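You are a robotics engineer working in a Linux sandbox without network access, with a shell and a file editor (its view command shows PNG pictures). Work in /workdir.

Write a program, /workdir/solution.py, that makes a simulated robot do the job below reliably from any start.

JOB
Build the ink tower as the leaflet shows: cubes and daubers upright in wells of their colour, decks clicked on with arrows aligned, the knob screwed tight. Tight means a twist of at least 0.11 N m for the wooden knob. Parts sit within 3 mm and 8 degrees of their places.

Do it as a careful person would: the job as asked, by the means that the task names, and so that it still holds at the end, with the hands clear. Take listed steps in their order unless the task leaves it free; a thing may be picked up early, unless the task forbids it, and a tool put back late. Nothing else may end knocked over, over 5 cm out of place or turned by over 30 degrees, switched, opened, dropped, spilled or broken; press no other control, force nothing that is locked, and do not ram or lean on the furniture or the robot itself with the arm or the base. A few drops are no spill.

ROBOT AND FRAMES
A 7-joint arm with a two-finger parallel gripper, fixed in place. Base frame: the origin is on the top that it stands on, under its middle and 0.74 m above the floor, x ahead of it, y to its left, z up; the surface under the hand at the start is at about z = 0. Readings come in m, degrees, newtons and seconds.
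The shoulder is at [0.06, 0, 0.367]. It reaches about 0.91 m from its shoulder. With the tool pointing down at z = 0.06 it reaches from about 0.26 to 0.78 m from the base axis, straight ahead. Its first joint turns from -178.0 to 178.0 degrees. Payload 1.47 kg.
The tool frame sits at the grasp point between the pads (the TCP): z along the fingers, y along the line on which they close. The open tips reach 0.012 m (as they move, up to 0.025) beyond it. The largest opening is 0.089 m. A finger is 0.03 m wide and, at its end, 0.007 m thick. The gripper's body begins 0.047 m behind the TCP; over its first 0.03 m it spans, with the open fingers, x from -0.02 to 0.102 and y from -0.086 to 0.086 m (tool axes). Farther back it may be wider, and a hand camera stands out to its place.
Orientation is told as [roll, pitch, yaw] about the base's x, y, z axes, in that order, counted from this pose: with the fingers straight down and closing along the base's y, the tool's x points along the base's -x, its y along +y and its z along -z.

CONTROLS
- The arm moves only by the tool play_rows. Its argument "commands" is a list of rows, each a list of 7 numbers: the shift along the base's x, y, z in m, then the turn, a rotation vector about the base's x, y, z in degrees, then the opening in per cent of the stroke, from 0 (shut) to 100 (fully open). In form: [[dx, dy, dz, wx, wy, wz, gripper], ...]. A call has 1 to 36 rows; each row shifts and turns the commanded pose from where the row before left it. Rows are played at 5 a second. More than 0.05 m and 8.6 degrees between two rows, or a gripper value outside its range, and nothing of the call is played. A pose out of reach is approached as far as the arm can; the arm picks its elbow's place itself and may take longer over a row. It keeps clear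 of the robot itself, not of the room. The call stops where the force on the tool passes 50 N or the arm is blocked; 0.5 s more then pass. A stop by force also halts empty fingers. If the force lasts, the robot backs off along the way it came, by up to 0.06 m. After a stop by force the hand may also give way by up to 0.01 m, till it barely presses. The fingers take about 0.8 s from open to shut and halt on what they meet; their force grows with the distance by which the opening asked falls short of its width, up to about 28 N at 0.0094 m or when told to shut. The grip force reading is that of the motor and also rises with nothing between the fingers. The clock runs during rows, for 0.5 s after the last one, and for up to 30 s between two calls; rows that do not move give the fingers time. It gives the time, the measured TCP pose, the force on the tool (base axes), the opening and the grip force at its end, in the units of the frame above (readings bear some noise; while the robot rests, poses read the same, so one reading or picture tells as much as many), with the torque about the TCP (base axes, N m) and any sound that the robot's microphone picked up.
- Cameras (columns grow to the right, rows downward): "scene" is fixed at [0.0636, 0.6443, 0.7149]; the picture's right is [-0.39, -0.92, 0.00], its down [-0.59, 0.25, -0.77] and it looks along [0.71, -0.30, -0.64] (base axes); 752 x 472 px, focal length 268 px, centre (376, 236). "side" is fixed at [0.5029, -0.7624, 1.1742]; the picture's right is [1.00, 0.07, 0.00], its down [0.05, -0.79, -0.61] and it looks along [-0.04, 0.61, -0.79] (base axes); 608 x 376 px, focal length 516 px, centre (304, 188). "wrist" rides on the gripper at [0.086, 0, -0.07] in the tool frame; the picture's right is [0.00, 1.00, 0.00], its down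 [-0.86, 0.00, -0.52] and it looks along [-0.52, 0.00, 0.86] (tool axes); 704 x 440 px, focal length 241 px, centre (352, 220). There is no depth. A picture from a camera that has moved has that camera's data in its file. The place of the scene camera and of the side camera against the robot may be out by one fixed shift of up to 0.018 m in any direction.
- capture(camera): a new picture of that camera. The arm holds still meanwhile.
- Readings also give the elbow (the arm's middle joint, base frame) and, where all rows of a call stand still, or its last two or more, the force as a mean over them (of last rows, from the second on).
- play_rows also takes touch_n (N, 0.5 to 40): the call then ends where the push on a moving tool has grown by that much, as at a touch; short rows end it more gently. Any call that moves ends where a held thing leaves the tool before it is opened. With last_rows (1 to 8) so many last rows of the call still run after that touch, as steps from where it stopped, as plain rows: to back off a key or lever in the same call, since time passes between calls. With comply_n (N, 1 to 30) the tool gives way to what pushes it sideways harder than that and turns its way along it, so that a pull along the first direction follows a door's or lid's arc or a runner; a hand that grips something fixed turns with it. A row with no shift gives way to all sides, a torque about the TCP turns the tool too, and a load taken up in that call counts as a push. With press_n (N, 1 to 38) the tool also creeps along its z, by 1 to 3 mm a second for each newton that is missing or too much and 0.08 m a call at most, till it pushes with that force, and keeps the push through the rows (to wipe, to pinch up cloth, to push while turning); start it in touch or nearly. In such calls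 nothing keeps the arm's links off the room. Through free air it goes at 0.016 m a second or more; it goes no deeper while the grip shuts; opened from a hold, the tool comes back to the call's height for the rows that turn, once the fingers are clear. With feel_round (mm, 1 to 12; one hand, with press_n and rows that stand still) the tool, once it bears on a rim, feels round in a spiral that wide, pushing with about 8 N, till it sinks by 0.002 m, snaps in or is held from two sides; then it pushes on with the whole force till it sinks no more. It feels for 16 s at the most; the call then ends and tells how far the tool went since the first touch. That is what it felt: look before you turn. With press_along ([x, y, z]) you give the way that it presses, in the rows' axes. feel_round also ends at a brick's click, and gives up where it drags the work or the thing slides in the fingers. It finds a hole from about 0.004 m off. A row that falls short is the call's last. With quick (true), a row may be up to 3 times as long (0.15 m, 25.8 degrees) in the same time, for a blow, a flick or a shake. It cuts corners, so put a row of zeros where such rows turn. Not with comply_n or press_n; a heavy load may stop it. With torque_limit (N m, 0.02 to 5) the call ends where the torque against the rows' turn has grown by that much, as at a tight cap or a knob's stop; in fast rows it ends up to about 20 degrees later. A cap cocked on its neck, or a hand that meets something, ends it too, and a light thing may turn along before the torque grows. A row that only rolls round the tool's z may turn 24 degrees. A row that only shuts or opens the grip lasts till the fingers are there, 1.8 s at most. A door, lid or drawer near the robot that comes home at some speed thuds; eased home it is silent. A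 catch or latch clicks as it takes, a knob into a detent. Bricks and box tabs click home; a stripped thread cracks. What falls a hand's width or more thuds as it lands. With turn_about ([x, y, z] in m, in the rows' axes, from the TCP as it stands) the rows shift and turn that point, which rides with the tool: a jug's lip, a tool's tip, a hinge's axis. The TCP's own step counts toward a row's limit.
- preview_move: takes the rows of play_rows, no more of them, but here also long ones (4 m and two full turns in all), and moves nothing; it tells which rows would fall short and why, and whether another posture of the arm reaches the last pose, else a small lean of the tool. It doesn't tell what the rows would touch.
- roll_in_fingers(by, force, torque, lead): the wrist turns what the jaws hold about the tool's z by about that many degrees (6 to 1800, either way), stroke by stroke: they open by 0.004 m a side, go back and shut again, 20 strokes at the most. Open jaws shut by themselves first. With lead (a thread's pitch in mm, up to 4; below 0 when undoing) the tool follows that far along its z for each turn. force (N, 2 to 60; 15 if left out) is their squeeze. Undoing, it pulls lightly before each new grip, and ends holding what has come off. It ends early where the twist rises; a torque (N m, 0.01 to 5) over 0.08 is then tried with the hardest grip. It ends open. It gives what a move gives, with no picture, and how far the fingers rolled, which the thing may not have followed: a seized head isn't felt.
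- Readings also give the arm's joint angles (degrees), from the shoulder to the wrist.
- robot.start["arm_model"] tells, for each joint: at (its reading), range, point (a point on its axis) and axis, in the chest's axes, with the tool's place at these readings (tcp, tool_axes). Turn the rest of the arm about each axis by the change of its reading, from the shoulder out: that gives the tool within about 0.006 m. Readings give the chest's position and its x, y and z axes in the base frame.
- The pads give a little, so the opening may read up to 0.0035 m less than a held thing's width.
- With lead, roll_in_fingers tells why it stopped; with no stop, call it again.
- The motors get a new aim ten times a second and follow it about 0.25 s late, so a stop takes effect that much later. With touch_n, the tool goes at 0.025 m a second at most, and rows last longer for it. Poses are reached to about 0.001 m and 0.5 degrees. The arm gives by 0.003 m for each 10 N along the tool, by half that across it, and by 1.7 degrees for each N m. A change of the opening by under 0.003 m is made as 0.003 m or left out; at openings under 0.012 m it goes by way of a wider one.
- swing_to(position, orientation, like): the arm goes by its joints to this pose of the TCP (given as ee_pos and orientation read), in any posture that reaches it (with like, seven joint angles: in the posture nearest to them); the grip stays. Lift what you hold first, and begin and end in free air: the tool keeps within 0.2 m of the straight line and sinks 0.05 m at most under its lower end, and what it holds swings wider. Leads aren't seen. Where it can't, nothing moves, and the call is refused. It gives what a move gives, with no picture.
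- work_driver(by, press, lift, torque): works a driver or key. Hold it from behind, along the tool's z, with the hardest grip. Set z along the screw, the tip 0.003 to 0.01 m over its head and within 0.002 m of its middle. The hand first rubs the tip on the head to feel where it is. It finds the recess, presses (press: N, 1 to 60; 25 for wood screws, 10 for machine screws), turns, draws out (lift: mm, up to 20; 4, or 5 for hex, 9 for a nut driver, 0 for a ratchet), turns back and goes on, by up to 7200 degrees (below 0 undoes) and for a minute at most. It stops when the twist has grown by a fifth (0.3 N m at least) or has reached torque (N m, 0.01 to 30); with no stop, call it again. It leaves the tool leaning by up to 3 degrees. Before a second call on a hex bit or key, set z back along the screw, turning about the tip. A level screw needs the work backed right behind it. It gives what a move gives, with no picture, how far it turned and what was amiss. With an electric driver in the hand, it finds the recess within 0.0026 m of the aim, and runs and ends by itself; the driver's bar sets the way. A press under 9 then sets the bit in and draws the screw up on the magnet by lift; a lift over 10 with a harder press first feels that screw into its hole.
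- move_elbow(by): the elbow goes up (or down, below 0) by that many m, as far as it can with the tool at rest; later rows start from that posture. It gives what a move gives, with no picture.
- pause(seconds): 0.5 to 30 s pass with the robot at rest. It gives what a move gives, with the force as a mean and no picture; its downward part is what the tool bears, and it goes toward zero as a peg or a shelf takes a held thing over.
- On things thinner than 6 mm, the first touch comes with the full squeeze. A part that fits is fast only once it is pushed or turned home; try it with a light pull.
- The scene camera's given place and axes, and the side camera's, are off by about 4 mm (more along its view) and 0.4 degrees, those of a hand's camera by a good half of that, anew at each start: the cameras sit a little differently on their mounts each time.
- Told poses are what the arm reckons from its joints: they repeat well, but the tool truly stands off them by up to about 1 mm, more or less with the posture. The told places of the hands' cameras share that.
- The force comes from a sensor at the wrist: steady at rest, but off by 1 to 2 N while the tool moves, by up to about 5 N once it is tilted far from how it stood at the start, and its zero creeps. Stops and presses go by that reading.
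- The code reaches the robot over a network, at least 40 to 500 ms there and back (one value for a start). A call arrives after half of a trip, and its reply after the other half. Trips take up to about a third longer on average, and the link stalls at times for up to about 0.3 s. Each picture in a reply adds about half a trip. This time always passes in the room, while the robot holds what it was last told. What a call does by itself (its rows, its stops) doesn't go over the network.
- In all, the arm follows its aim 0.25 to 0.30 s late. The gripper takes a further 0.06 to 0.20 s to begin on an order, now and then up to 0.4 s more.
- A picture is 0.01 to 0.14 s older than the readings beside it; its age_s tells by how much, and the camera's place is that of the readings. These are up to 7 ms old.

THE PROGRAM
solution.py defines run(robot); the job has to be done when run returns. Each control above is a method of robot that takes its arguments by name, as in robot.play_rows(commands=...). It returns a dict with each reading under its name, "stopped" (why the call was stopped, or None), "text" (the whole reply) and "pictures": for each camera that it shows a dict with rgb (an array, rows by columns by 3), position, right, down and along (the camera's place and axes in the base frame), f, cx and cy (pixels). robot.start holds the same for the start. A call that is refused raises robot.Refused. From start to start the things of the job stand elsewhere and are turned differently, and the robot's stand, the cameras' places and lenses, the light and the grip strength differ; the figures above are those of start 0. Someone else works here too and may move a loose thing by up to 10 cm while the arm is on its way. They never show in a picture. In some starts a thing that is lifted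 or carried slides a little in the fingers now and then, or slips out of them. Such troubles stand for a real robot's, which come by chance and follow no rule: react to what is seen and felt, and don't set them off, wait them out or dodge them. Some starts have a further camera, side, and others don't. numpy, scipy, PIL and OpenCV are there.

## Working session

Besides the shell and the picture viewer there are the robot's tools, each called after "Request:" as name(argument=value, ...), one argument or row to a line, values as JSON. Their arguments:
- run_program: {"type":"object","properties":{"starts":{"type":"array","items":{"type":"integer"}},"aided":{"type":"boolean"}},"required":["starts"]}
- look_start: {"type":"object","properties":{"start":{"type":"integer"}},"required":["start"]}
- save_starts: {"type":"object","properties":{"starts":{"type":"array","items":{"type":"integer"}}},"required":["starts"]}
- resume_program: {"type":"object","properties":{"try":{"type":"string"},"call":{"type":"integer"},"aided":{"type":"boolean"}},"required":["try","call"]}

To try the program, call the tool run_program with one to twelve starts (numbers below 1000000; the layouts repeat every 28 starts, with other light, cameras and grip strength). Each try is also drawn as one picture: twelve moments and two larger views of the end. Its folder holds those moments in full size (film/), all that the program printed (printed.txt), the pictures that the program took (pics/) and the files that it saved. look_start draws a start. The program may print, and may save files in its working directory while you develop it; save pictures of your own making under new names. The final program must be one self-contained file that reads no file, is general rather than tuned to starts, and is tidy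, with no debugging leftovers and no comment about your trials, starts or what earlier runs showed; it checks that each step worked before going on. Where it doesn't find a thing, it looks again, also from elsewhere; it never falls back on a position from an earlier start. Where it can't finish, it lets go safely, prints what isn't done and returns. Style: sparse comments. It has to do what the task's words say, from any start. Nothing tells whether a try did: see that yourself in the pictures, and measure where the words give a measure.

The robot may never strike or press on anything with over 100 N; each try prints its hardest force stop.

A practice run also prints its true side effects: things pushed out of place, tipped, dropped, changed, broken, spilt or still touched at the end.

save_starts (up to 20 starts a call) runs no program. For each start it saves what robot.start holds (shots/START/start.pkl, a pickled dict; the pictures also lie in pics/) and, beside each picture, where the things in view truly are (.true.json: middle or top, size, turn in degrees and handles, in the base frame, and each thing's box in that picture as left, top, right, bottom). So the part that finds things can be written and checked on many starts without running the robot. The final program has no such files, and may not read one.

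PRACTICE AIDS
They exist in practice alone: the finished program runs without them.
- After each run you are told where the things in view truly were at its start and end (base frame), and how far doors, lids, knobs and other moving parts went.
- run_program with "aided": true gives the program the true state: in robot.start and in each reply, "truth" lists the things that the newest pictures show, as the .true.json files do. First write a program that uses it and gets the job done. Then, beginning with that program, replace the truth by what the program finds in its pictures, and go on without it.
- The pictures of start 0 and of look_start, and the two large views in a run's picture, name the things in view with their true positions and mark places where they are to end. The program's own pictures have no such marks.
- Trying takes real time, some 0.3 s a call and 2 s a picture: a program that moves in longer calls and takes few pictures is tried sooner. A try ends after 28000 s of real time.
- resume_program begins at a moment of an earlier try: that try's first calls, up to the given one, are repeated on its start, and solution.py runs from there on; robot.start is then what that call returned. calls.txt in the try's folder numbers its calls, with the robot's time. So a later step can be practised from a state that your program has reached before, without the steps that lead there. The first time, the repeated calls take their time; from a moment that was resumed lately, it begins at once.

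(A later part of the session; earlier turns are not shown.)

Request:
run_program(
  starts=[348,350,351,352,353,354,355,356,357,358,359,368],
)

```text
start 348: the program ran to its end; ended at 975 s after 491 calls; force stops 0; side effects: none; picture: runs/036_start348/film.png
truly, at the start (base frame, m): tower base middle [0.361, 0.109, 0.03], turned 11.0 degrees; sealed pink cube middle [0.075, 0.428, 0.011], turned 175.0 degrees; sealed orange cube middle [0.533, 0.163, 0.011], turned 71.0 degrees; sealed red cube middle [0.017, 0.479, 0.011], turned -110.0 degrees; sealed purple cube middle [0.173, 0.088, 0.011], turned 95.0 degrees; sealed yellow cube middle [0.273, 0.222, 0.011], turned -140.0 degrees; sealed green cube middle [0.608, 0.291, 0.011], turned -106.0 degrees; sealed blue cube middle [0.502, 0.007, 0.011], turned -112.0 degrees; pink dauber middle [0.779, 0.271, 0.02], turned -2.0 degrees; red dauber middle [-0.125, 0.284, 0.02], turned 170.0 degrees; green dauber middle [0.595, 0.16, 0.02], turned 114.0 degrees; blue dauber middle [0.263, 0.298, 0.02], turned -68.0 degrees; cube deck middle [0.132, 0.29, 0.025], turned -49.0 degrees; dauber deck middle [0.401, 0.281, 0.033], turned 71.0 degrees; wooden knob middle [0.631, 0.41, 0.015], turned 14.0 degrees
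truly, at the end (base frame, m): tower base middle [0.361, 0.109, 0.03], turned 11.0 degrees; sealed pink cube middle [0.339, 0.076, 0.026], turned 101.0 degrees; sealed orange cube middle [0.395, 0.086, 0.026], turned 11.0 degrees; sealed red cube middle [0.385, 0.143, 0.026], turned 11.0 degrees; sealed purple cube middle [0.327, 0.133, 0.026], turned 11.0 degrees; sealed yellow cube middle [0.338, 0.076, 0.067], turned -169.0 degrees; sealed green cube middle [0.396, 0.087, 0.067], turned -79.0 degrees; sealed blue cube middle [0.328, 0.133, 0.067], turned -79.0 degrees; pink dauber middle [0.338, 0.076, 0.117], turned 9.0 degrees; red dauber middle [0.395, 0.087, 0.117], turned -149.0 degrees; green dauber middle [0.385, 0.144, 0.117], turned -116.0 degrees; blue dauber middle [0.328, 0.132, 0.117], turned -28.0 degrees; cube deck middle [0.361, 0.109, 0.076], turned 11.0 degrees; dauber deck middle [0.361, 0.109, 0.125], turned 11.0 degrees; wooden knob middle [0.361, 0.109, 0.164], turned 36.0 degrees
The tower is built and its knob is tight.

start 350: the program ran to its end; ended at 984 s after 454 calls; force stops 0; side effects: none; picture: runs/036_start350/film.png
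truly, at the start (base frame, m): tower base middle [0.257, -0.267, 0.03], turned -88.0 degrees; sealed pink cube middle [0.369, 0.166, 0.011], turned -122.0 degrees; sealed orange cube middle [0.092, -0.457, 0.011], turned 69.0 degrees; sealed red cube middle [0.502, 0.015, 0.011], turned 0.0 degrees; sealed purple cube middle [0.373, 0.092, 0.011], turned 88.0 degrees; sealed yellow cube middle [0.273, -0.006, 0.011], turned 61.0 degrees; sealed green cube middle [0.098, -0.573, 0.011], turned 20.0 degrees; sealed teal cube middle [0.181, -0.092, 0.011], turned -95.0 degrees; sealed blue cube middle [0.436, -0.53, 0.011], turned 32.0 degrees; pink dauber middle [0.29, -0.415, 0.02], turned 62.0 degrees; red dauber middle [0.303, -0.13, 0.02], turned 20.0 degrees; green dauber middle [0.328, -0.379, 0.02], turned -8.0 degrees; blue dauber middle [0.378, 0.01, 0.02], turned 110.0 degrees; cube deck middle [0.398, -0.101, 0.025], turned -176.0 degrees; dauber deck middle [0.329, -0.51, 0.033], turned 156.0 degrees; wooden knob middle [0.083, -0.242, 0.015], turned 81.0 degrees
truly, at the end (base frame, m): tower base middle [0.258, -0.267, 0.03], turned -88.0 degrees; sealed pink cube middle [0.228, -0.239, 0.026], turned 2.0 degrees; sealed orange cube middle [0.23, -0.297, 0.026], turned 92.0 degrees; sealed red cube middle [0.288, -0.295, 0.026], turned 93.0 degrees; sealed purple cube middle [0.285, -0.237, 0.026], turned 3.0 degrees; sealed yellow cube middle [0.228, -0.239, 0.067], turned 92.0 degrees; sealed green cube middle [0.23, -0.297, 0.067], turned 92.0 degrees; sealed teal cube middle [0.287, -0.295, 0.067], turned 93.0 degrees; sealed blue cube middle [0.286, -0.237, 0.067], turned 2.0 degrees; pink dauber middle [0.228, -0.24, 0.117], turned 141.0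 degrees; red dauber middle [0.23, -0.298, 0.117], turned 82.0 degrees; green dauber middle [0.288, -0.295, 0.117], turned 84.0 degrees; blue dauber middle [0.285, -0.237, 0.117], turned 113.0 degrees; cube deck middle [0.258, -0.267, 0.076], turned -88.0 degrees; dauber deck middle [0.258, -0.267, 0.125], turned -88.0 degrees; wooden knob middle [0.258, -0.267, 0.164], turned -157.0 degrees
Trouble: the fingers did not get a proper hold of the cube deck
Trouble: the cube deck slipped out of the fingers
The tower is built and its knob is tight.

start 351: the program ran to its end; ended at 1120 s after 485 calls; force stops 0; side effects: none; picture: runs/036_start351/film.png
truly, at the start (base frame, m): tower base middle [0.312, 0.368, 0.03], turned 177.0 degrees; sealed pink cube middle [0.295, 0.587, 0.011], turned -126.0 degrees; sealed orange cube middle [0.37, 0.21, 0.011], turned -86.0 degrees; sealed red cube middle [0.388, 0.734, 0.011], turned 161.0 degrees; sealed purple cube middle [0.489, 0.693, 0.011], turned -4.0 degrees; sealed yellow cube middle [0.205, 0.741, 0.011], turned -14.0 degrees; sealed green cube middle [0.506, 0.125, 0.011], turned 27.0 degrees; sealed teal cube middle [0.203, 0.405, 0.011], turned 90.0 degrees; sealed blue cube middle [0.233, -0.033, 0.011], turned 144.0 degrees; pink dauber middle [0.255, 0.082, 0.02], turned -149.0 degrees; red dauber middle [0.316, 0.518, 0.02], turned 45.0 degrees; green dauber middle [0.383, 0.162, 0.02], turned -150.0 degrees; blue dauber middle [0.246, 0.529, 0.02], turned -172.0 degrees; cube deck middle [0.428, 0.5, 0.025], turned -90.0 degrees; dauber deck middle [0.069, 0.3, 0.033], turned 101.0 degrees; wooden knob middle [0.204, 0.468, 0.015], turned 145.0 degrees
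truly, at the end (base frame, m): tower base middle [0.311, 0.368, 0.03], turned 177.0 degrees; sealed pink cube middle [0.342, 0.395, 0.026], turned -3.0 degrees; sealed orange cube middle [0.284, 0.398, 0.026], turned -93.0 degrees; sealed red cube middle [0.281, 0.34, 0.026], turned 177.0 degrees; sealed purple cube middle [0.339, 0.337, 0.026], turned 87.0 degrees; sealed yellow cube middle [0.342, 0.396, 0.067], turned 177.0 degrees; sealed green cube middle [0.284, 0.398, 0.067], turned -3.0 degrees; sealed teal cube middle [0.281, 0.34, 0.067], turned -3.0 degrees; sealed blue cube middle [0.339, 0.338, 0.067], turned -93.0 degrees; pink dauber middle [0.342, 0.396, 0.117], turned -2.0 degrees; red dauber middle [0.285, 0.398, 0.117], turned 163.0 degrees; green dauber middle [0.282, 0.34, 0.117], turned -63.0 degrees; blue dauber middle [0.339, 0.337, 0.117], turned -84.0 degrees; cube deck middle [0.311, 0.368, 0.076], turned 177.0 degrees; dauber deck middle [0.311, 0.368, 0.125], turned 177.0 degrees; wooden knob middle [0.311, 0.368, 0.164], turned 111.0 degrees
Trouble: the fingers did not get a proper hold of the red cube
The tower is built and its knob is tight.

start 352: the program ran to its end; ended at 612 s after 493 calls; force stops 0; side effects: none; picture: runs/036_start352/film.png
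truly, at the start (base frame, m): tower base middle [0.218, -0.227, 0.03], turned -83.0 degrees; sealed pink cube middle [0.338, 0.262, 0.011], turned 9.0 degrees; sealed orange cube middle [0.32, -0.435, 0.011], turned 176.0 degrees; sealed red cube middle [0.413, -0.005, 0.011], turned -123.0 degrees; sealed purple cube middle [0.416, 0.143, 0.011], turned 10.0 degrees; sealed yellow cube middle [0.345, 0.101, 0.011], turned -9.0 degrees; sealed green cube middle [0.364, -0.24, 0.011], turned 94.0 degrees; sealed teal cube middle [0.221, -0.071, 0.011], turned 85.0 degrees; sealed blue cube middle [0.277, -0.379, 0.011], turned -33.0 degrees; pink dauber middle [0.385, -0.526, 0.02], turned -21.0 degrees; red dauber middle [0.19, -0.019, 0.02], turned 178.0 degrees; green dauber middle [0.303, -0.544, 0.02], turned 174.0 degrees; blue dauber middle [0.275, 0.24, 0.02], turned 1.0 degrees; cube deck middle [0.374, -0.109, 0.025], turned -170.0 degrees; dauber deck middle [0.21, -0.649, 0.033], turned -127.0 degrees; wooden knob middle [0.184, -0.405, 0.015], turned -62.0 degrees
truly, at the end (base frame, m): tower base middle [0.219, -0.228, 0.03], turned -83.0 degrees; sealed pink cube middle [0.186, -0.202, 0.026], turned 7.0 degrees; sealed orange cube middle [0.194, -0.26, 0.026], turned -173.0 degrees; sealed red cube middle [0.251, -0.252, 0.026], turned 7.0 degrees; sealed purple cube middle [0.244, -0.195, 0.026], turned -83.0 degrees; sealed yellow cube middle [0.186, -0.202, 0.067], turned 7.0 degrees; sealed green cube middle [0.194, -0.26, 0.067], turned 97.0 degrees; sealed teal cube middle [0.251, -0.252, 0.067], turned -82.0 degrees; sealed blue cube middle [0.243, -0.196, 0.067], turned 7.0 degrees; pink dauber middle [0.187, -0.203, 0.117], turned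 105.0 degrees; red dauber middle [0.19, -0.019, 0.02], turned 178.0 degrees; green dauber middle [0.303, -0.544, 0.02], turned 174.0 degrees; blue dauber middle [0.275, 0.24, 0.02], turned 1.0 degrees; cube deck middle [0.219, -0.228, 0.076], turned -83.0 degrees; dauber deck middle [0.219, -0.228, 0.125], turned -83.0 degrees; wooden knob middle [0.184, -0.405, 0.015], turned -62.0 degrees
Trouble: the pink dauber does not go into its place
Trouble: the arm fell short of its aim
Trouble: the arm fell short of its aim
Trouble: the arm fell short of its aim
Trouble: the arm fell short of its aim
Trouble: the arm fell short of its aim
Trouble: the arm fell short of its aim
Trouble: the arm fell short of its aim
Trouble: the arm fell short of its aim
Trouble: the arm fell short of its aim
Trouble: the arm fell short of its aim
Trouble: the arm fell short of its aim
Trouble: the arm fell short of its aim
Trouble: the arm fell short of its aim
Not done: pink dauber, red dauber, green dauber, blue dauber, knob

start 353: the program ran to its end; ended at 1039 s after 434 calls; force stops 0; side effects: none; picture: runs/036_start353/film.png
truly, at the start (base frame, m): tower base middle [0.22, -0.288, 0.03], turned -95.0 degrees; sealed pink cube middle [0.463, 0.022, 0.011], turned 124.0 degrees; sealed orange cube middle [0.029, -0.369, 0.011], turned 0.0 degrees; sealed red cube middle [0.221, -0.133, 0.011], turned 140.0 degrees; sealed purple cube middle [0.294, -0.152, 0.011], turned 17.0 degrees; sealed yellow cube middle [0.373, 0.03, 0.011], turned -130.0 degrees; sealed green cube middle [0.324, -0.496, 0.011], turned -161.0 degrees; sealed teal cube middle [0.306, 0.19, 0.011], turned 73.0 degrees; sealed blue cube middle [0.088, -0.37, 0.011], turned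 -172.0 degrees; pink dauber middle [0.257, -0.597, 0.02], turned -163.0 degrees; red dauber middle [0.218, -0.007, 0.02], turned -124.0 degrees; green dauber middle [0.437, -0.644, 0.02], turned 178.0 degrees; blue dauber middle [0.381, -0.216, 0.02], turned -142.0 degrees; cube deck middle [0.397, -0.094, 0.025], turned 70.0 degrees; dauber deck middle [0.411, -0.341, 0.033], turned 54.0 degrees; wooden knob middle [0.259, -0.423, 0.015], turned 136.0 degrees
truly, at the end (base frame, m): tower base middle [0.22, -0.288, 0.03], turned -95.0 degrees; sealed pink cube middle [0.194, -0.257, 0.026], turned -5.0 degrees; sealed orange cube middle [0.189, -0.315, 0.026], turned -5.0 degrees; sealed red cube middle [0.247, -0.32, 0.026], turned -5.0 degrees; sealed purple cube middle [0.252, -0.262, 0.026], turned -5.0 degrees; sealed yellow cube middle [0.195, -0.256, 0.067], turned -6.0 degrees; sealed green cube middle [0.189, -0.314, 0.067], turned 174.0 degrees; sealed teal cube middle [0.247, -0.32, 0.067], turned 175.0 degrees; sealed blue cube middle [0.252, -0.262, 0.067], turned 174.0 degrees; pink dauber middle [0.194, -0.257, 0.117], turned -19.0 degrees; red dauber middle [0.189, -0.314, 0.117], turned -130.0 degrees; green dauber middle [0.247, -0.319, 0.117], turned 23.0 degrees; blue dauber middle [0.252, -0.263, 0.117], turned -148.0 degrees; cube deck middle [0.22, -0.288, 0.076], turned -96.0 degrees; dauber deck middle [0.22, -0.288, 0.125], turned -95.0 degrees; wooden knob middle [0.22, -0.288, 0.164], turned -169.0 degrees
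The tower is built and its knob is tight.

start 354: the program ran to its end; ended at 964 s after 465 calls; force stops 0; side effects: none; picture: runs/036_start354/film.png
truly, at the start (base frame, m): tower base middle [0.286, -0.343, 0.03], turned -155.0 degrees; sealed pink cube middle [0.121, -0.308, 0.011], turned -125.0 degrees; sealed orange cube middle [0.057, -0.423, 0.011], turned 149.0 degrees; sealed red cube middle [0.209, 0.07, 0.011], turned -82.0 degrees; sealed purple cube middle [0.018, -0.306, 0.011], turned -40.0 degrees; sealed yellow cube middle [0.443, -0.024, 0.011], turned -121.0 degrees; sealed green cube middle [0.333, -0.638, 0.011], turned 121.0 degrees; sealed teal cube middle [0.27, 0.06, 0.011], turned -6.0 degrees; sealed blue cube middle [0.318, -0.711, 0.011], turned 72.0 degrees; pink dauber middle [0.132, -0.731, 0.02], turned -176.0 degrees; red dauber middle [0.473, 0.071, 0.02], turned 91.0 degrees; green dauber middle [0.383, -0.585, 0.02], turned -37.0 degrees; blue dauber middle [0.35, 0.023, 0.02], turned 163.0 degrees; cube deck middle [0.221, -0.097, 0.025], turned 118.0 degrees; dauber deck middle [0.261, -0.509, 0.033], turned -37.0 degrees; wooden knob middle [0.145, -0.636, 0.015], turned -125.0 degrees
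truly, at the end (base frame, m): tower base middle [0.286, -0.343, 0.03], turned -155.0 degrees; sealed pink cube middle [0.301, -0.305, 0.026], turned 25.0 degrees; sealed orange cube middle [0.248, -0.33, 0.026], turned -155.0 degrees; sealed red cube middle [0.272, -0.382, 0.026], turned -156.0 degrees; sealed purple cube middle [0.325, -0.358, 0.026], turned 25.0 degrees; sealed yellow cube middle [0.3, -0.305, 0.067], turned 115.0 degrees; sealed green cube middle [0.247, -0.329, 0.067], turned 114.0 degrees; sealed teal cube middle [0.272, -0.382, 0.067], turned -65.0 degrees; sealed blue cube middle [0.325, -0.358, 0.067], turned 115.0 degrees; pink dauber middle [0.301, -0.306, 0.117], turned 179.0 degrees; red dauber middle [0.248, -0.329, 0.117], turned 86.0 degrees; green dauber middle [0.272, -0.382, 0.117], turned 47.0 degrees; blue dauber middle [0.325, -0.358, 0.117], turned -142.0 degrees; cube deck middle [0.286, -0.343, 0.076], turned -156.0 degrees; dauber deck middle [0.286, -0.343, 0.125], turned -155.0 degrees; wooden knob middle [0.286, -0.343, 0.164], turned 20.0 degrees
The tower is built and its knob is tight.

start 355: the program ran to its end; ended at 1698 s after 727 calls; force stops 0; side effects: none; picture: runs/036_start355/film.png
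truly, at the start (base frame, m): tower base middle [0.157, -0.287, 0.03], turned -85.0 degrees; sealed pink cube middle [0.263, -0.195, 0.011], turned 175.0 degrees; sealed orange cube middle [0.189, -0.401, 0.011], turned -88.0 degrees; sealed red cube middle [0.528, 0.005, 0.011], turned -159.0 degrees; sealed purple cube middle [0.465, -0.005, 0.011], turned 62.0 degrees; sealed yellow cube middle [0.357, 0.149, 0.011], turned 132.0 degrees; sealed green cube middle [0.331, -0.283, 0.011], turned 42.0 degrees; sealed teal cube middle [0.259, -0.041, 0.011], turned -120.0 degrees; sealed blue cube middle [0.317, -0.64, 0.011], turned 116.0 degrees; pink dauber middle [0.211, -0.606, 0.02], turned -131.0 degrees; red dauber middle [0.172, -0.037, 0.02], turned 132.0 degrees; green dauber middle [-0.017, -0.565, 0.02], turned -69.0 degrees; blue dauber middle [0.335, 0.043, 0.02], turned -9.0 degrees; cube deck middle [0.356, -0.163, 0.025], turned -84.0 degrees; dauber deck middle [0.224, -0.746, 0.033], turned -119.0 degrees; wooden knob middle [0.135, -0.532, 0.015], turned -34.0 degrees
truly, at the end (base frame, m): tower base middle [0.157, -0.287, 0.03], turned -85.0 degrees; sealed pink cube middle [0.126, -0.26, 0.026], turned 5.0 degrees; sealed orange cube middle [0.131, -0.318, 0.026], turned 5.0 degrees; sealed red cube middle [0.617, -0.001, 0.011], turned -154.0 degrees; sealed purple cube middle [0.465, -0.005, 0.011], turned 62.0 degrees; sealed yellow cube middle [0.357, 0.149, 0.011], turned 132.0 degrees; sealed green cube middle [0.331, -0.283, 0.011], turned 42.0 degrees; sealed teal cube middle [0.259, -0.041, 0.011], turned -120.0 degrees; sealed blue cube middle [0.317, -0.64, 0.011], turned 116.0 degrees; pink dauber middle [0.211, -0.606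, 0.02], turned -131.0 degrees; red dauber middle [0.172, -0.037, 0.02], turned 132.0 degrees; green dauber middle [-0.017, -0.565, 0.02], turned -69.0 degrees; blue dauber middle [0.335, 0.043, 0.02], turned -9.0 degrees; cube deck middle [0.356, -0.163, 0.025], turned -84.0 degrees; dauber deck middle [0.224, -0.746, 0.033], turned -119.0 degrees; wooden knob middle [0.135, -0.532, 0.015], turned -34.0 degrees
Trouble: the pink cube slipped out of the fingers
Trouble: the fingers did not get a proper hold of the red cube
Trouble: the red cube is nowhere to be seen
Trouble: the red cube is nowhere to be seen
Trouble: the red cube is nowhere to be seen
Trouble: the red cube is nowhere to be seen
Trouble: the red cube is nowhere to be seen
Trouble: the red cube is nowhere to be seen
Trouble: the red cube is nowhere to be seen
Trouble: the red cube is nowhere to be seen
Trouble: the red cube is nowhere to be seen
Trouble: the red cube is nowhere to be seen
Trouble: the red cube is nowhere to be seen
Not done: red cube, purple cube, cube deck, yellow cube, green cube, teal cube, blue cube, dauber deck, pink dauber, red dauber, green dauber, blue dauber, knob

start 356: the program ran to its end; ended at 1071 s after 466 calls; force stops 0; side effects: none; picture: runs/036_start356/film.png
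truly, at the start (base frame, m): tower base middle [0.337, 0.094, 0.03], turned -128.0 degrees; sealed pink cube middle [0.435, -0.036, 0.011], turned -119.0 degrees; sealed orange cube middle [0.051, -0.253, 0.011], turned -99.0 degrees; sealed red cube middle [0.804, 0.304, 0.011], turned 110.0 degrees; sealed purple cube middle [0.738, 0.113, 0.011], turned -39.0 degrees; sealed yellow cube middle [0.718, 0.303, 0.011], turned -27.0 degrees; sealed green cube middle [0.151, -0.211, 0.011], turned -137.0 degrees; sealed teal cube middle [0.479, 0.009, 0.011], turned 55.0 degrees; sealed blue cube middle [0.286, -0.169, 0.011], turned -14.0 degrees; pink dauber middle [0.393, -0.069, 0.02], turned -28.0 degrees; red dauber middle [0.769, 0.232, 0.02], turned -125.0 degrees; green dauber middle [0.171, -0.012, 0.02], turned -109.0 degrees; blue dauber middle [0.562, 0.301, 0.02], turned -150.0 degrees; cube deck middle [0.566, 0.099, 0.025], turned -120.0 degrees; dauber deck middle [0.394, -0.334, 0.033], turned -17.0 degrees; wooden knob middle [0.484, 0.155, 0.015], turned -122.0 degrees
truly, at the end (base frame, m): tower base middle [0.338, 0.094, 0.03], turned -128.0 degrees; sealed pink cube middle [0.333, 0.135, 0.026], turned -38.0 degrees; sealed orange cube middle [0.297, 0.088, 0.026], turned 52.0 degrees; sealed red cube middle [0.343, 0.053, 0.026], turned -128.0 degrees; sealed purple cube middle [0.379, 0.099, 0.026], turned -38.0 degrees; sealed yellow cube middle [0.332, 0.134, 0.067], turned 143.0 degrees; sealed green cube middle [0.298, 0.089, 0.067], turned -38.0 degrees; sealed teal cube middle [0.343, 0.053, 0.067], turned -128.0 degrees; sealed blue cube middle [0.378, 0.099, 0.067], turned 52.0 degrees; pink dauber middle [0.332, 0.134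, 0.117], turned -35.0 degrees; red dauber middle [0.297, 0.089, 0.117], turned 78.0 degrees; green dauber middle [0.343, 0.054, 0.117], turned -27.0 degrees; blue dauber middle [0.378, 0.099, 0.117], turned -68.0 degrees; cube deck middle [0.338, 0.094, 0.076], turned -128.0 degrees; dauber deck middle [0.338, 0.094, 0.125], turned -128.0 degrees; wooden knob middle [0.338, 0.094, 0.164], turned -130.0 degrees
The tower is built and its knob is tight.

start 357: the program ran to its end; ended at 953 s after 457 calls; force stops 0; side effects: none; picture: runs/036_start357/film.png
truly, at the start (base frame, m): tower base middle [0.143, -0.298, 0.03], turned -89.0 degrees; sealed pink cube middle [0.243, -0.271, 0.011], turned -102.0 degrees; sealed orange cube middle [0.291, -0.475, 0.011], turned 79.0 degrees; sealed red cube middle [0.314, -0.226, 0.011], turned 123.0 degrees; sealed purple cube middle [0.284, -0.152, 0.011], turned 162.0 degrees; sealed yellow cube middle [0.2, -0.086, 0.011], turned -86.0 degrees; sealed green cube middle [0.089, -0.581, 0.011], turned 92.0 degrees; sealed teal cube middle [0.392, -0.254, 0.011], turned 84.0 degrees; sealed blue cube middle [0.349, -0.435, 0.011], turned -41.0 degrees; pink dauber middle [0.225, -0.55, 0.02], turned 4.0 degrees; red dauber middle [0.132, -0.195, 0.02], turned 98.0 degrees; green dauber middle [0.236, -0.366, 0.02], turned 120.0 degrees; blue dauber middle [0.34, -0.116, 0.02], turned -45.0 degrees; cube deck middle [0.355, 0.12, 0.025], turned -27.0 degrees; dauber deck middle [0.249, -0.649, 0.033], turned 11.0 degrees; wooden knob middle [0.172, -0.452, 0.015], turned -1.0 degrees
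truly, at the end (base frame, m): tower base middle [0.144, -0.298, 0.03], turned -89.0 degrees; sealed pink cube middle [0.115, -0.269, 0.026], turned 91.0 degrees; sealed orange cube middle [0.116, -0.328, 0.026], turned 91.0 degrees; sealed red cube middle [0.173, -0.327, 0.026], turned 91.0 degrees; sealed purple cube middle [0.172, -0.268, 0.026], turned 91.0 degrees; sealed yellow cube middle [0.115, -0.269, 0.067], turned -89.0 degrees; sealed green cube middle [0.115, -0.327, 0.067], turned 91.0 degrees; sealed teal cube middle [0.173, -0.327, 0.067], turned -179.0 degrees; sealed blue cube middle [0.173, -0.268, 0.067], turned -89.0 degrees; pink dauber middle [0.114, -0.27, 0.117], turned 125.0 degrees; red dauber middle [0.115, -0.328, 0.117], turned 99.0 degrees; green dauber middle [0.173, -0.327, 0.117], turned -89.0 degrees; blue dauber middle [0.172, -0.269, 0.117], turned -45.0 degrees; cube deck middle [0.144, -0.298, 0.076], turned -89.0 degrees; dauber deck middle [0.144, -0.298, 0.125], turned -89.0 degrees; wooden knob middle [0.144, -0.298, 0.164], turned 60.0 degrees
Trouble: the fingers did not get a proper hold of the red cube
The tower is built and its knob is tight.

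start 358: the program ran to its end; ended at 975 s after 440 calls; force stops 0; side effects: none; picture: runs/036_start358/film.png
truly, at the start (base frame, m): tower base middle [0.385, 0.122, 0.03], turned -57.0 degrees; sealed pink cube middle [0.373, -0.016, 0.011], turned 30.0 degrees; sealed orange cube middle [0.149, -0.335, 0.011], turned 59.0 degrees; sealed red cube middle [0.726, 0.282, 0.011], turned 124.0 degrees; sealed purple cube middle [0.743, 0.058, 0.011], turned 1.0 degrees; sealed yellow cube middle [0.532, 0.201, 0.011], turned 28.0 degrees; sealed green cube middle [0.274, 0.085, 0.011], turned -127.0 degrees; sealed teal cube middle [0.82, 0.007, 0.011], turned -85.0 degrees; sealed blue cube middle [0.185, -0.015, 0.011], turned -83.0 degrees; pink dauber middle [0.26, -0.276, 0.02], turned -52.0 degrees; red dauber middle [0.561, -0.07, 0.02], turned 111.0 degrees; green dauber middle [0.197, -0.38, 0.02], turned 60.0 degrees; blue dauber middle [0.52, 0.043, 0.02], turned -38.0 degrees; cube deck middle [0.628, 0.157, 0.025], turned -128.0 degrees; dauber deck middle [0.339, -0.165, 0.033], turned 134.0 degrees; wooden knob middle [0.328, -0.326, 0.015], turned 22.0 degrees
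truly, at the end (base frame, m): tower base middle [0.385, 0.123, 0.03], turned -57.0 degrees; sealed pink cube middle [0.345, 0.131, 0.026], turned -147.0 degrees; sealed orange cube middle [0.377, 0.082, 0.026], turned 123.0 degrees; sealed red cube middle [0.425, 0.114, 0.026], turned -147.0 degrees; sealed purple cube middle [0.394, 0.163, 0.026], turned -57.0 degrees; sealed yellow cube middle [0.345, 0.131, 0.067], turned 33.0 degrees; sealed green cube middle [0.377, 0.082, 0.067], turned -147.0 degrees; sealed teal cube middle [0.426, 0.114, 0.067], turned -57.0 degrees; sealed blue cube middle [0.394, 0.163, 0.067], turned 123.0 degrees; pink dauber middle [0.346, 0.131, 0.117], turned -20.0 degrees; red dauber middle [0.377, 0.083, 0.117], turned 178.0 degrees; green dauber middle [0.426, 0.114, 0.117], turned -117.0 degrees; blue dauber middle [0.394, 0.163, 0.117], turned 145.0 degrees; cube deck middle [0.385, 0.123, 0.076], turned -57.0 degrees; dauber deck middle [0.385, 0.123, 0.125], turned -57.0 degrees; wooden knob middle [0.385, 0.123, 0.164], turned 175.0 degrees
The tower is built and its knob is tight.

start 359: the program ran to its end; ended at 887 s after 430 calls; force stops 0; side effects: none; picture: runs/036_start359/film.png
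truly, at the start (base frame, m): tower base middle [0.285, -0.34, 0.03], turned 0.0 degrees; sealed pink cube middle [0.247, 0.008, 0.011], turned 120.0 degrees; sealed orange cube middle [0.127, -0.536, 0.011], turned 112.0 degrees; sealed red cube middle [0.321, 0.171, 0.011], turned -25.0 degrees; sealed purple cube middle [0.081, -0.262, 0.011], turned -176.0 degrees; sealed yellow cube middle [0.308, 0.1, 0.011], turned 49.0 degrees; sealed green cube middle [0.215, -0.491, 0.011], turned 94.0 degrees; sealed teal cube middle [0.184, 0.181, 0.011], turned -7.0 degrees; sealed blue cube middle [0.121, -0.205, 0.011], turned 153.0 degrees; pink dauber middle [0.154, -0.409, 0.02], turned 135.0 degrees; red dauber middle [0.276, -0.076, 0.02], turned -175.0 degrees; green dauber middle [0.142, -0.486, 0.02], turned 33.0 degrees; blue dauber middle [0.071, -0.202, 0.02], turned 74.0 degrees; cube deck middle [0.277, -0.183, 0.025], turned 112.0 degrees; dauber deck middle [0.303, -0.63, 0.033], turned 82.0 degrees; wooden knob middle [0.058, -0.344, 0.015], turned -160.0 degrees
truly, at the end (base frame, m): tower base middle [0.285, -0.34, 0.03], turned 0.0 degrees; sealed pink cube middle [0.256, -0.37, 0.026], turned 180.0 degrees; sealed orange cube middle [0.315, -0.369, 0.026], turned -90.0 degrees; sealed red cube middle [0.314, -0.311, 0.026], turned 90.0 degrees; sealed purple cube middle [0.256, -0.312, 0.026], turned -180.0 degrees; sealed yellow cube middle [0.256, -0.369, 0.067], turned -90.0 degrees; sealed green cube middle [0.314, -0.369, 0.067], turned -180.0 degrees; sealed teal cube middle [0.314, -0.311, 0.067], turned -90.0 degrees; sealed blue cube middle [0.256, -0.311, 0.067], turned 90.0 degrees; pink dauber middle [0.256, -0.369, 0.117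], turned 15.0 degrees; red dauber middle [0.315, -0.369, 0.117], turned -84.0 degrees; green dauber middle [0.314, -0.312, 0.117], turned 94.0 degrees; blue dauber middle [0.255, -0.311, 0.117], turned 119.0 degrees; cube deck middle [0.285, -0.34, 0.076], turned 0.0 degrees; dauber deck middle [0.285, -0.34, 0.125], turned 0.0 degrees; wooden knob middle [0.285, -0.34, 0.164], turned -126.0 degrees
The tower is built and its knob is tight.

start 368: the program ran to its end; ended at 1146 s after 540 calls; force stops 0; side effects: none; picture: runs/036_start368/film.png
truly, at the start (base frame, m): tower base middle [0.153, -0.217, 0.03], turned 137.0 degrees; sealed pink cube middle [0.409, -0.229, 0.011], turned -48.0 degrees; sealed orange cube middle [0.09, -0.468, 0.011], turned 74.0 degrees; sealed red cube middle [0.305, 0.124, 0.011], turned 79.0 degrees; sealed purple cube middle [0.277, -0.301, 0.011], turned 9.0 degrees; sealed yellow cube middle [0.216, 0.089, 0.011], turned -68.0 degrees; sealed green cube middle [0.15, -0.428, 0.011], turned 97.0 degrees; sealed teal cube middle [0.203, 0.036, 0.011], turned 89.0 degrees; sealed blue cube middle [0.256, -0.638, 0.011], turned 99.0 degrees; pink dauber middle [0.213, -0.395, 0.02], turned -63.0 degrees; red dauber middle [0.238, -0.083, 0.02], turned -175.0 degrees; green dauber middle [0.392, -0.54, 0.02], turned 61.0 degrees; blue dauber middle [0.222, 0.167, 0.02], turned -110.0 degrees; cube deck middle [0.335, -0.422, 0.025], turned 75.0 degrees; dauber deck middle [0.502, -0.507, 0.033], turned -42.0 degrees; wooden knob middle [0.329, -0.072, 0.015], turned 0.0 degrees
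truly, at the end (base frame, m): tower base middle [0.15, -0.27, 0.03], turned 137.0 degrees; sealed pink cube middle [0.191, -0.269, 0.026], turned 47.0 degrees; sealed orange cube middle [0.149, -0.229, 0.026], turned 137.0 degrees; sealed red cube middle [0.11, -0.271, 0.026], turned 137.0 degrees; sealed purple cube middle [0.152, -0.311, 0.026], turned -43.0 degrees; sealed yellow cube middle [0.191, -0.268, 0.067], turned 47.0 degrees; sealed green cube middle [0.149, -0.229, 0.067], turned 137.0 degrees; sealed teal cube middle [0.109, -0.271, 0.067], turned 137.0 degrees; sealed blue cube middle [0.152, -0.311, 0.067], turned 137.0 degrees; pink dauber middle [0.191, -0.269, 0.117], turned 79.0 degrees; red dauber middle [0.149, -0.229, 0.117], turned 141.0 degrees; green dauber middle [0.11, -0.271, 0.117], turned 106.0 degrees; blue dauber middle [0.152, -0.311, 0.117], turned -93.0 degrees; cube deck middle [0.15, -0.27, 0.076], turned 137.0 degrees; dauber deck middle [0.15, -0.27, 0.125], turned 137.0 degrees; wooden knob middle [0.15, -0.27, 0.164], turned -59.0 degrees
Trouble: the fingers did not get a proper hold of the pink cube
Trouble: the yellow cube slipped out of the fingers
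The tower is built and its knob is tight.
```

```bash
cd /workdir; f=runs/036_start352/my.txt; n=$(grep -n "== pink dauber" $f | cut -d: -f1); sed -n "$n,\$p" $f | head -105 | cut -c1-165
```

```text
== pink dauber call 250 time 460.4
   pick pink dauber cost 13 [-0. -0.] [ 0.  0. 90.] 
      swing [ 384.02 -525.47  128.  ] [-0. -0.] [-58.  42.  -0.  90.   0.  48. 122.] dq 3 464.0  
      play [ 384.  -525.5  128. ] [-0.02 -0.03  0.  ] 0.0572 [0.1, 0.3, 0.2]   
   seen [ 0.39 -0.28  0.  ]
      play [ 384.4 -526.1  109.6] [-0.01 -0.36 -0.4 ] 0.032 [0.2, 0.6, 0.4]   
      play [ 384.3 -525.7   38. ] [-0.11  0.04  0.  ] 0.032 [0.4, 0.4, 0.4] {'touch_n': 7}  
      play [ 384.2 -525.7   38.1] [-0.21  0.04  0.1 ] 0.018 [0.2, 0.5, 0.3]   
   gripped [-0.29  0.27 -0.5 ] share 0.46
      play [ 384.6 -525.3   49.8] [ 0.19  0.44 -0.2 ] 0.018 [0.1, 0.6, 0.4] {'touch_n': 6}  
      play [ 384.5 -525.9  128.6] [ 0.09 -0.16  0.6 ] 0.018 [0.2, 0.6, 0.2]   
   seat cost 47
      REFUSED [-56.  42.  -4.  90.   3.  48. 120.] [-64. -42.   6. 169.   5.  52.  -9.]
      swing [ 245.88 -281.18  259.08] [-264.   -1.] [-62. -21.   4. 150.   5.  51.  23.] dq 2 479.6  
      REFUSED [-60. -21.   2. 150.   4.  51.  24.] [-64. -42.   6. 169.   5.  52.  -9.]
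      swing [ 201.25 -220.27  237.49] [-240.    0.] [-63. -37.   5. 164.   5.  52.  -1.] dq 1 481.1  
      REFUSED [-61. -37.   4. 165.   4.  52.   0.] [-64. -42.   6. 169.   5.  52.  -9.]
      swing [ 189.54 -206.81  228.71] [-235.    0.] [-63. -41.   5. 168.   5.  52.  -7.] dq 0 482.3  
      REFUSED [-62. -41.   5. 168.   4.  52.  -6.] [-64. -42.   6. 169.   5.  52.  -9.]
      REFUSED [-62. -41.   5. 168.   4.  52.  -6.] [-63. -42.   6. 169.   5.  52.  -9.]
      REFUSED [-62. -41.   5. 168.   4.  52.  -6.] [-63. -42.   6. 169.   5.  52.  -8.]
      REFUSED [-62. -41.   5. 168.   4.  52.  -6.] [-63. -42.   6. 169.   5.  52.  -8.]
      REFUSED [-62. -41.   5. 168.   4.  52.  -6.] [-63. -41.   5. 169.   5.  52.  -8.]
      REFUSED [-62. -41.   5. 168.   4.  52.  -6.] [-63. -41.   5. 169.   5.  52.  -7.]
      REFUSED [-62. -41.   5. 168.   4.  52.  -6.] [-63. -41.   5. 169.   5.  52.  -7.]
      swing [ 189.02 -205.98  228.65] [-235.    0.] [-63. -41.   5. 169.   4.  52.  -7.] dq 0 484.4  
      REFUSED [-62. -41.   5. 169.   4.  52.  -7.] [-64. -42.   6. 169.   5.  52.  -9.]
      REFUSED [-62. -41.   5. 169.   4.  52.  -7.] [-63. -42.   6. 169.   5.  52.  -9.]
      REFUSED [-62. -41.   5. 169.   4.  52.  -7.] [-63. -42.   6. 169.   5.  52.  -8.]
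      REFUSED [-62. -41.   5. 169.   4.  52.  -7.] [-63. -42.   5. 169.   5.  52.  -8.]
      REFUSED [-62. -41.   5. 169.   4.  52.  -7.] [-63. -42.   5. 169.   5.  52.  -8.]
      REFUSED [-62. -41.   5. 169.   4.  52.  -7.] [-63. -41.   5. 169.   5.  52.  -8.]
      REFUSED [-62. -41.   5. 169.   4.  52.  -7.] [-63. -41.   5. 169.   4.  52.  -8.]
      REFUSED [-62. -41.   5. 169.   4.  52.  -7.] [-63. -41.   5. 169.   4.  52.  -7.]
      play [ 186.1 -202.6  225.7] [0.58 0.08 0.06] 0.018 [0.2, 0.4, 0.0]   
   in hand [-0.02  0.14 -0.2 ] share 0.24 0.018
   tower [0.53 0.21 0.18] z 0.82 yaw -0.05 share 0.75
      play [ 186.2 -202.4  209.5] [-0.29  0.15  0.18] 0.018 [0.3, 0.5, 0.1]   
      play [ 186.7 -202.8  153.3] [ 0.21 -0.25 -0.02] 0.018 [0.2, 0.4, 0.4] {'touch_n': 5}  
   in hand [0.05 0.07 9.84] share 0.29 0.018
   SLID
   tower [ 0.11  0.09 -0.3 ] z 0.52 yaw 0.01 share 0.70
      play [ 186.7 -202.4  156.6] [ 0.31 -0.19 -0.29] 0.018 [0.3, 0.7, 0.1]   
   aligned [ 0.1   0.06 11.73]
      play [ 185.9 -202.4  139.5] [-0.49 -0.19 -0.66] 0.018 [0.2, 0.5, 0.2] {'touch_n': 4}  
      play [ 186.6 -202.5  150.9] [ 0.21 -0.29 -1.26] 0.018 [0.1, 0.5, 0.3] {'touch_n': 6}  
      play [ 186.3 -202.   224. ] [-0.09  0.21 -0.87] 0.018 [0.1, 0.6, 0.1]   
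   seat cost 24
      REFUSED [-56. -42.  -2. 170.  -2.  52.  -4.] [-63. -42.   6. 169.   5.  52.  -9.]
      swing [ 186.23 -202.41  225.53] [-233.    0.] [-62. -42.   4. 169.   3.  52.  -8.] dq 2 504.1  
      REFUSED [-60. -42.   2. 169.   2.  52.  -6.] [-63. -42.   6. 169.   5.  52.  -9.]
      REFUSED [-60. -42.   2. 169.   2.  52.  -6.] [-63. -42.   5. 169.   4.  52.  -8.]
      REFUSED [-60. -42.   2. 169.   2.  52.  -6.] [-62. -42.   5. 169.   4.  52.  -8.]
      swing [ 185.95 -202.47  225.49] [-233.   -0.] [-62. -42.   4. 169.   4.  52.  -8.] dq 2 505.5  
      REFUSED [-60. -42.   2. 169.   2.  52.  -6.] [-63. -42.   6. 169.   5.  52.  -9.]
      REFUSED [-60. -42.   2. 169.   2.  52.  -6.] [-63. -42.   5. 169.   4.  52.  -8.]
      REFUSED [-60. -42.   2. 169.   2.  52.  -6.] [-62. -42.   5. 169.   4.  52.  -8.]
      swing [ 186.11 -202.37  225.49] [-233.   -0.] [-62. -42.   4. 169.   4.  52.  -8.] dq 2 506.9  
      REFUSED [-60. -42.   2. 169.   2.  52.  -6.] [-63. -42.   6. 169.   5.  52.  -9.]
      REFUSED [-60. -42.   2. 169.   2.  52.  -6.] [-63. -42.   5. 169.   4.  52.  -8.]
      REFUSED [-60. -42.   2. 169.   2.  52.  -6.] [-62. -42.   5. 169.   4.  52.  -8.]
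      swing [ 186.11 -202.37  225.49] [-233.   -0.] [-62. -42.   4. 169.   4.  52.  -8.] dq 2 508.3  
      REFUSED [-60. -42.   2. 169.   2.  52.  -6.] [-63. -42.   6. 169.   5.  52.  -9.]
      REFUSED [-60. -42.   2. 169.   2.  52.  -6.] [-63. -42.   5. 169.   4.  52.  -8.]
      REFUSED [-60. -42.   2. 169.   2.  52.  -6.] [-62. -42.   5. 169.   4.  52.  -8.]
      swing [ 186.11 -202.37  225.49] [-233.   -0.] [-62. -42.   4. 169.   4.  52.  -8.] dq 2 509.7  
      REFUSED [-60. -42.   2. 169.   2.  52.  -6.] [-63. -42.   6. 169.   5.  52.  -9.]
      REFUSED [-60. -42.   2. 169.   2.  52.  -6.] [-63. -42.   5. 169.   4.  52.  -8.]
      REFUSED [-60. -42.   2. 169.   2.  52.  -6.] [-62. -42.   5. 169.   4.  52.  -8.]
      swing [ 186.11 -202.37  225.49] [-233.   -0.] [-62. -42.   4. 169.   4.  52.  -8.] dq 2 511.1  
      play [ 185.9 -202.6  225.2] [-0.28 -0.25 -0.32] 0.018 [0.1, 0.5, 0.0]   
   in hand [-0.    0.12  2.98] share 0.12 0.018
   tower [-0.09 -0.13  0.18] z 0.70 yaw 0.02 share 0.74
      play [ 186.  -202.8  218.7] [-0.49 -0.2  -0.35] 0.018 [0.1, 0.4, 0.1]   
      play [ 186.6 -202.5  162.6] [ 0.11  0.1  -0.45] 0.018 [-0.1, 0.4, 0.2] {'touch_n': 5}  
   in hand [-0.    0.11  2.98] share 0.29 0.018
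   SLID
   tower [ 0.02  0.22 -0.15] z 0.55 yaw -0.04 share 0.70
   aligned [ 0.07 -0.14 14.72]
      play [ 186.4 -203.   142.8] [-0.09 -0.4  -0.52] 0.018 [0.3, 0.4, 0.2] {'touch_n': 4}  
      play [ 186.7 -202.7  154.6] [ 0.21 -0.1  -0.72] 0.018 [0.1, 0.3, 0.3] {'touch_n': 6}  
      play [ 186.3 -202.   227. ] [-0.19  0.6  -0.88] 0.018 [0.0, 0.7, 0.0]   
   seat cost 23
      REFUSED [-59. -42.   2. 169.   1.  53.  -6.] [-63. -42.   6. 169.   5.  52.  -9.]
      REFUSED [-59. -42.   2. 169.   1.  53.  -6.] [-62. -42.   5. 169.   4.  53.  -8.]
      REFUSED [-59. -42.   2. 169.   1.  53.  -6.] [-62. -42.   5. 169.   4.  53.  -8.]
      swing [ 186.27 -202.27  226.31] [-233.   -0.] [-62. -42.   4. 169.   3.  53.  -8.] dq 2 528.4  
      REFUSED [-60. -42.   2. 169.   2.  53.  -7.] [-63. -42.   6. 169.   5.  52.  -9.]
      REFUSED [-60. -42.   2. 169.   2.  53.  -7.] [-63. -42.   5. 169.   4.  53.  -8.]
      REFUSED [-60. -42.   2. 169.   2.  53.  -7.] [-62. -42.   5. 169.   4.  53.  -8.]
      REFUSED [-60. -42.   2. 169.   2.  53.  -7.] [-62. -42.   5. 169.   4.  53.  -8.]
      swing [ 186.33 -202.26  226.36] [-233.   -0.] [-62. -42.   4. 169.   3.  53.  -8.] dq 2 530.0  
      REFUSED [-60. -42.   2. 169.   2.  53.  -7.] [-63. -42.   6. 169.   5.  52.  -9.]
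      REFUSED [-60. -42.   2. 169.   2.  53.  -7.] [-63. -42.   5. 169.   4.  53.  -8.]
      REFUSED [-60. -42.   2. 169.   2.  53.  -7.] [-62. -42.   5. 169.   4.  53.  -8.]
      REFUSED [-60. -42.   2. 169.   2.  53.  -7.] [-62. -42.   5. 169.   4.  53.  -8.]
      swing [ 186.33 -202.26  226.36] [-233.   -0.] [-62. -42.   4. 169.   3.  53.  -8.] dq 2 531.6  
      REFUSED [-60. -42.   2. 169.   2.  53.  -7.] [-63. -42.   6. 169.   5.  52.  -9.]
      REFUSED [-60. -42.   2. 169.   2.  53.  -7.] [-63. -42.   5. 169.   4.  53.  -8.]
      REFUSED [-60. -42.   2. 169.   2.  53.  -7.] [-62. -42.   5. 169.   4.  53.  -8.]
      REFUSED [-60. -42.   2. 169.   2.  53.  -7.] [-62. -42.   5. 169.   4.  53.  -8.]
      swing [ 186.33 -202.26  226.36] [-233.   -0.] [-62. -42.   4. 169.   3.  53.  -8.] dq 2 533.1  
      REFUSED [-60. -42.   2. 169.   2.  53.  -7.] [-63. -42.   6. 169.   5.  52.  -9.]
      REFUSED [-60. -42.   2. 169.   2.  53.  -7.] [-63. -42.   5. 169.   4.  53.  -8.]
      REFUSED [-60. -42.   2. 169.   2.  53.  -7.] [-62. -42.   5. 169.   4.  53.  -8.]
```

```bash
cd /workdir; f=runs/036_start355/my.txt; n=$(grep -n "== red cube" $f | cut -d: -f1); sed -n "$n,\$p" $f | head -75 | cut -c1-150
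```

```text
== red cube call 82 time 170.2
   pick red cube cost 129 [-70.  -0.] [ 0.  0. 90.] 
      swing [532.81   8.08 293.05] [-70.  -0.] [   1.    3.   -0.  120.    0.   58. -109.] dq 8 174.2  
      swing [532.81   8.08 173.05] [-70.  -0.] [   1.   14.    0.  127.   -0.   39. -109.] dq 1 176.3  
      swing [532.81   8.08 123.05] [-70.  -0.] [   1.   21.    0.  128.   -0.   31. -109.] dq 1 177.4  
      play [533.1   8.  123.1] [ 0.29 -0.08  0.05] 0.0707 [0.0, 0.3, -0.2]   
   seen [-4.98 -3.61  0.  ]
   pick red cube cost 46 [-69. -15.] [ 0.  0. 90.] aside
      swing [525.86   9.69 121.29] [-69. -15.] [  4.  19.   0. 132. -32.  28. -78.] dq 0 182.5  
   seen [-0.13  0.06  0.  ]
      play [526.    9.4 103.9] [ 0.28 -0.35  0.61] 0.0461 [0.9, 0.3, 0.6]   
      play [526.1   9.7  30.9] [ 0.38 -0.05 -0.39] 0.0461 [1.4, 0.3, 0.4] {'touch_n': 7}  
      play [526.    9.6  31.1] [ 0.28 -0.15 -0.19] 0.0 [1.1, 0.6, 0.6]   
!! TROUBLE the fingers did not get a proper hold of the red cube call 93
      play [523.2  18.6 100.4] [0.69 0.32 0.32] 0.0 [1.1, 0.6, 0.9] {'touch_n': 8}  
      swing [527.7    4.53 220.  ] [-47.   0.] [   1.    8.    0.  126.   -0.   46. -132.] dq 2 195.4  
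   search red cube ['red cube']
      glimpse red cube [610.31   1.33  24.32] 0.0034 0.91
      play [527.6   4.9 220.1] [-0.1   0.37  0.1 ] 0.0887 [-0.1, 0.1, -0.2]   
      swing [527.77   4.44 270.3 ] [-47.  -0.] [   0.    3.    0.  123.   -0.   54. -132.] dq 1 200.2  
      swing [527.7    4.53 280.  ] [-135.    0.] [  1.   3.   0. 122.  -0.  55. -44.] dq 0 202.8  
   search red cube ['red cube']
      glimpse red cube [668.33   9.04  30.09] 0.0000 0.12
      swing [527.45   4.31 330.26] [-136.   -0.] [ -1.  -0.   2. 117.  -0.  64. -44.] dq 2 212.6  
      swing [ 189.78 -585.8   220.  ] [-126.   -0.] [ -78.   31.   -0.   93.    0.   56. -132.] dq 1 215.3  
   search red cube ['red cube']
      glimpse red cube [ 188.67 -312.67   25.85] 0.0000 0.00
      swing [ 189.78 -585.8   220.  ] [58.  0.] [-78.  31.  -0.  93.   0.  56.  44.] dq 3 222.1  
   search red cube ['red cube']
      glimpse red cube [-183.9  -250.24   26.34] 0.0000 0.00
      swing [ 189.78 -585.8   220.  ] [-30.  -0.] [-78.  31.   0.  93.  -0.  56. 132.] dq 3 227.2  
   search red cube ['red cube']
      glimpse red cube [ 137.67 -360.44   42.11] 0.0001 0.00
      swing [ 157.07 -286.52  220.  ] [-23.  -0.] [-71. -24.  -0. 159.  -0.  45. 132.] dq 0 231.9  
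   search red cube ['red cube']
      glimpse red cube [145.32 -49.88  18.86] 0.0002 0.91
      swing [ 208.   -194.48   88.79] [18.  0.] [-53.  -3.   0. 174.   0.   9. 110.] dq 3 236.1  
      swing [ 207.87 -194.48  139.04] [18.  0.] [-54. -20.   1. 174.   1.  26. 109.] dq 2 237.9  
      swing [ 239.9  -165.42   88.79] [-254.    0.] [-43.  -3.  -0. 174.  -0.   9.  32.] dq 3 240.4  
      swing [ 239.76 -164.69  139.11] [-254.   -0.] [-42. -20.  -1. 174.  -1.  26.  32.] dq 2 242.5  
      swing [292.39 -75.64  88.79] [-166.    0.] [-18.  -3.   0. 174.   0.   9. -32.] dq 3 244.7  
      swing [292.22 -75.5  138.46] [-166.   -0.] [-16. -20.  -2. 174.  -2.  26. -31.] dq 1 246.5  
      swing [302.07 -33.58  88.79] [-78.   0.] [  -8.   -3.   -0.  174.   -0.    9. -110.] dq 4 249.0  
      hunt red cube 4 flat 0.0000 90 free 0.0000 18 False [ 90.25 -37.04  16.  ] like 0.08
      swing [ 157.07 -286.52  220.  ] [-207.    0.] [-71. -24.  -0. 159.  -0.  45. -44.] dq 2 260.3  
   search red cube ['red cube']
      confirm green cube score 0.74 share 0.35 [-3.96  5.39]
      glimpse red cube [ 331.17 -274.91   27.42] 0.0005 0.00
      swing [ 157.07 -286.52  220.  ] [-119.   -0.] [ -71.  -24.    0.  159.    0.   45. -132.] dq 5 265.7  
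   search red cube ['red cube']
      glimpse red cube [ 457.83 -362.5    33.94] 0.0000 0.00
      swing [ -17.27 -564.94  220.  ] [-146.    0.] [ -98.   25.   -0.  101.    0.   53. -132.] dq 1 271.1  
   search red cube ['red cube']
      glimpse red cube [ 188.5  -312.52   25.85] 0.0000 0.00
      swing [ -17.27 -564.94  220.  ] [38. -0.] [-98.  25.  -0. 101.   0.  53.  44.] dq 4 278.5  
   search red cube ['red cube']
      glimpse red cube [-180.45  -32.13   34.31] 0.0000 -0.14
      swing [ -17.27 -564.94  220.  ] [-50.   0.] [-98.  25.   0. 101.  -0.  53. 132.] dq 4 283.1  
   search red cube ['red cube']
      glimpse red cube [  57.64 -304.17   52.45] 0.0001 0.00
      swing [353.92 -60.09 220.  ] [36. -0.] [-12. -24.  -0. 159.  -0.  45. 132.] dq 1 288.1  
   search red cube ['red cube']
      glimpse red cube [585.51 -15.69  35.1 ] 0.0016 0.92
      swing [557.87 -44.6  315.02] [46. -0.] [ -5.   6.   0. 111.  -0.  62. 129.] dq 3 292.7  
      swing [353.92 -60.09 220.  ] [-148.    0.] [-12. -24.  -0. 159.  -0.  45. -44.] dq 1 304.2  
   search red cube ['red cube']
      glimpse red cube [ 242.15 -317.18   23.95] 0.0000 0.70
      swing [ 254.6  -279.17   93.87] [-108.    0.] [ -55.    9.   -0.  155.    0.   16. -127.] dq 1 309.2  
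      swing [ 280.58 -328.3    93.87] [-196.   -0.] [-56.  15.  -0. 144.   0.  20. -40.] dq 0 312.8  
      swing [ 232.39 -355.97   93.87] [76. -0.] [-64.  15.   0. 144.  -0.  20.  40.] dq 2 316.6  
      swing [ 232.75 -356.27  143.91] [76. -0.] [-64.   7.  -0. 144.   0.  29.  40.] dq 3 318.8  
      swing [ 203.05 -308.78   93.87] [-12.   0.] [-65.   9.  -0. 155.   0.  16. 127.] dq 1 321.4  
   tower [ 0.36 -0.02 -0.01] z 0.36 yaw 0.01 share 0.74
      hunt red cube 4 flat -0.0203 90 free 0.0000 26 False [ 168.2  -286.68   16.  ] like 0.44
      swing [353.92 -60.09 220.  ] [-60.  -0.] [ -12.  -24.   -0.  159.   -0.   45. -132.] dq 0 336.3  
```

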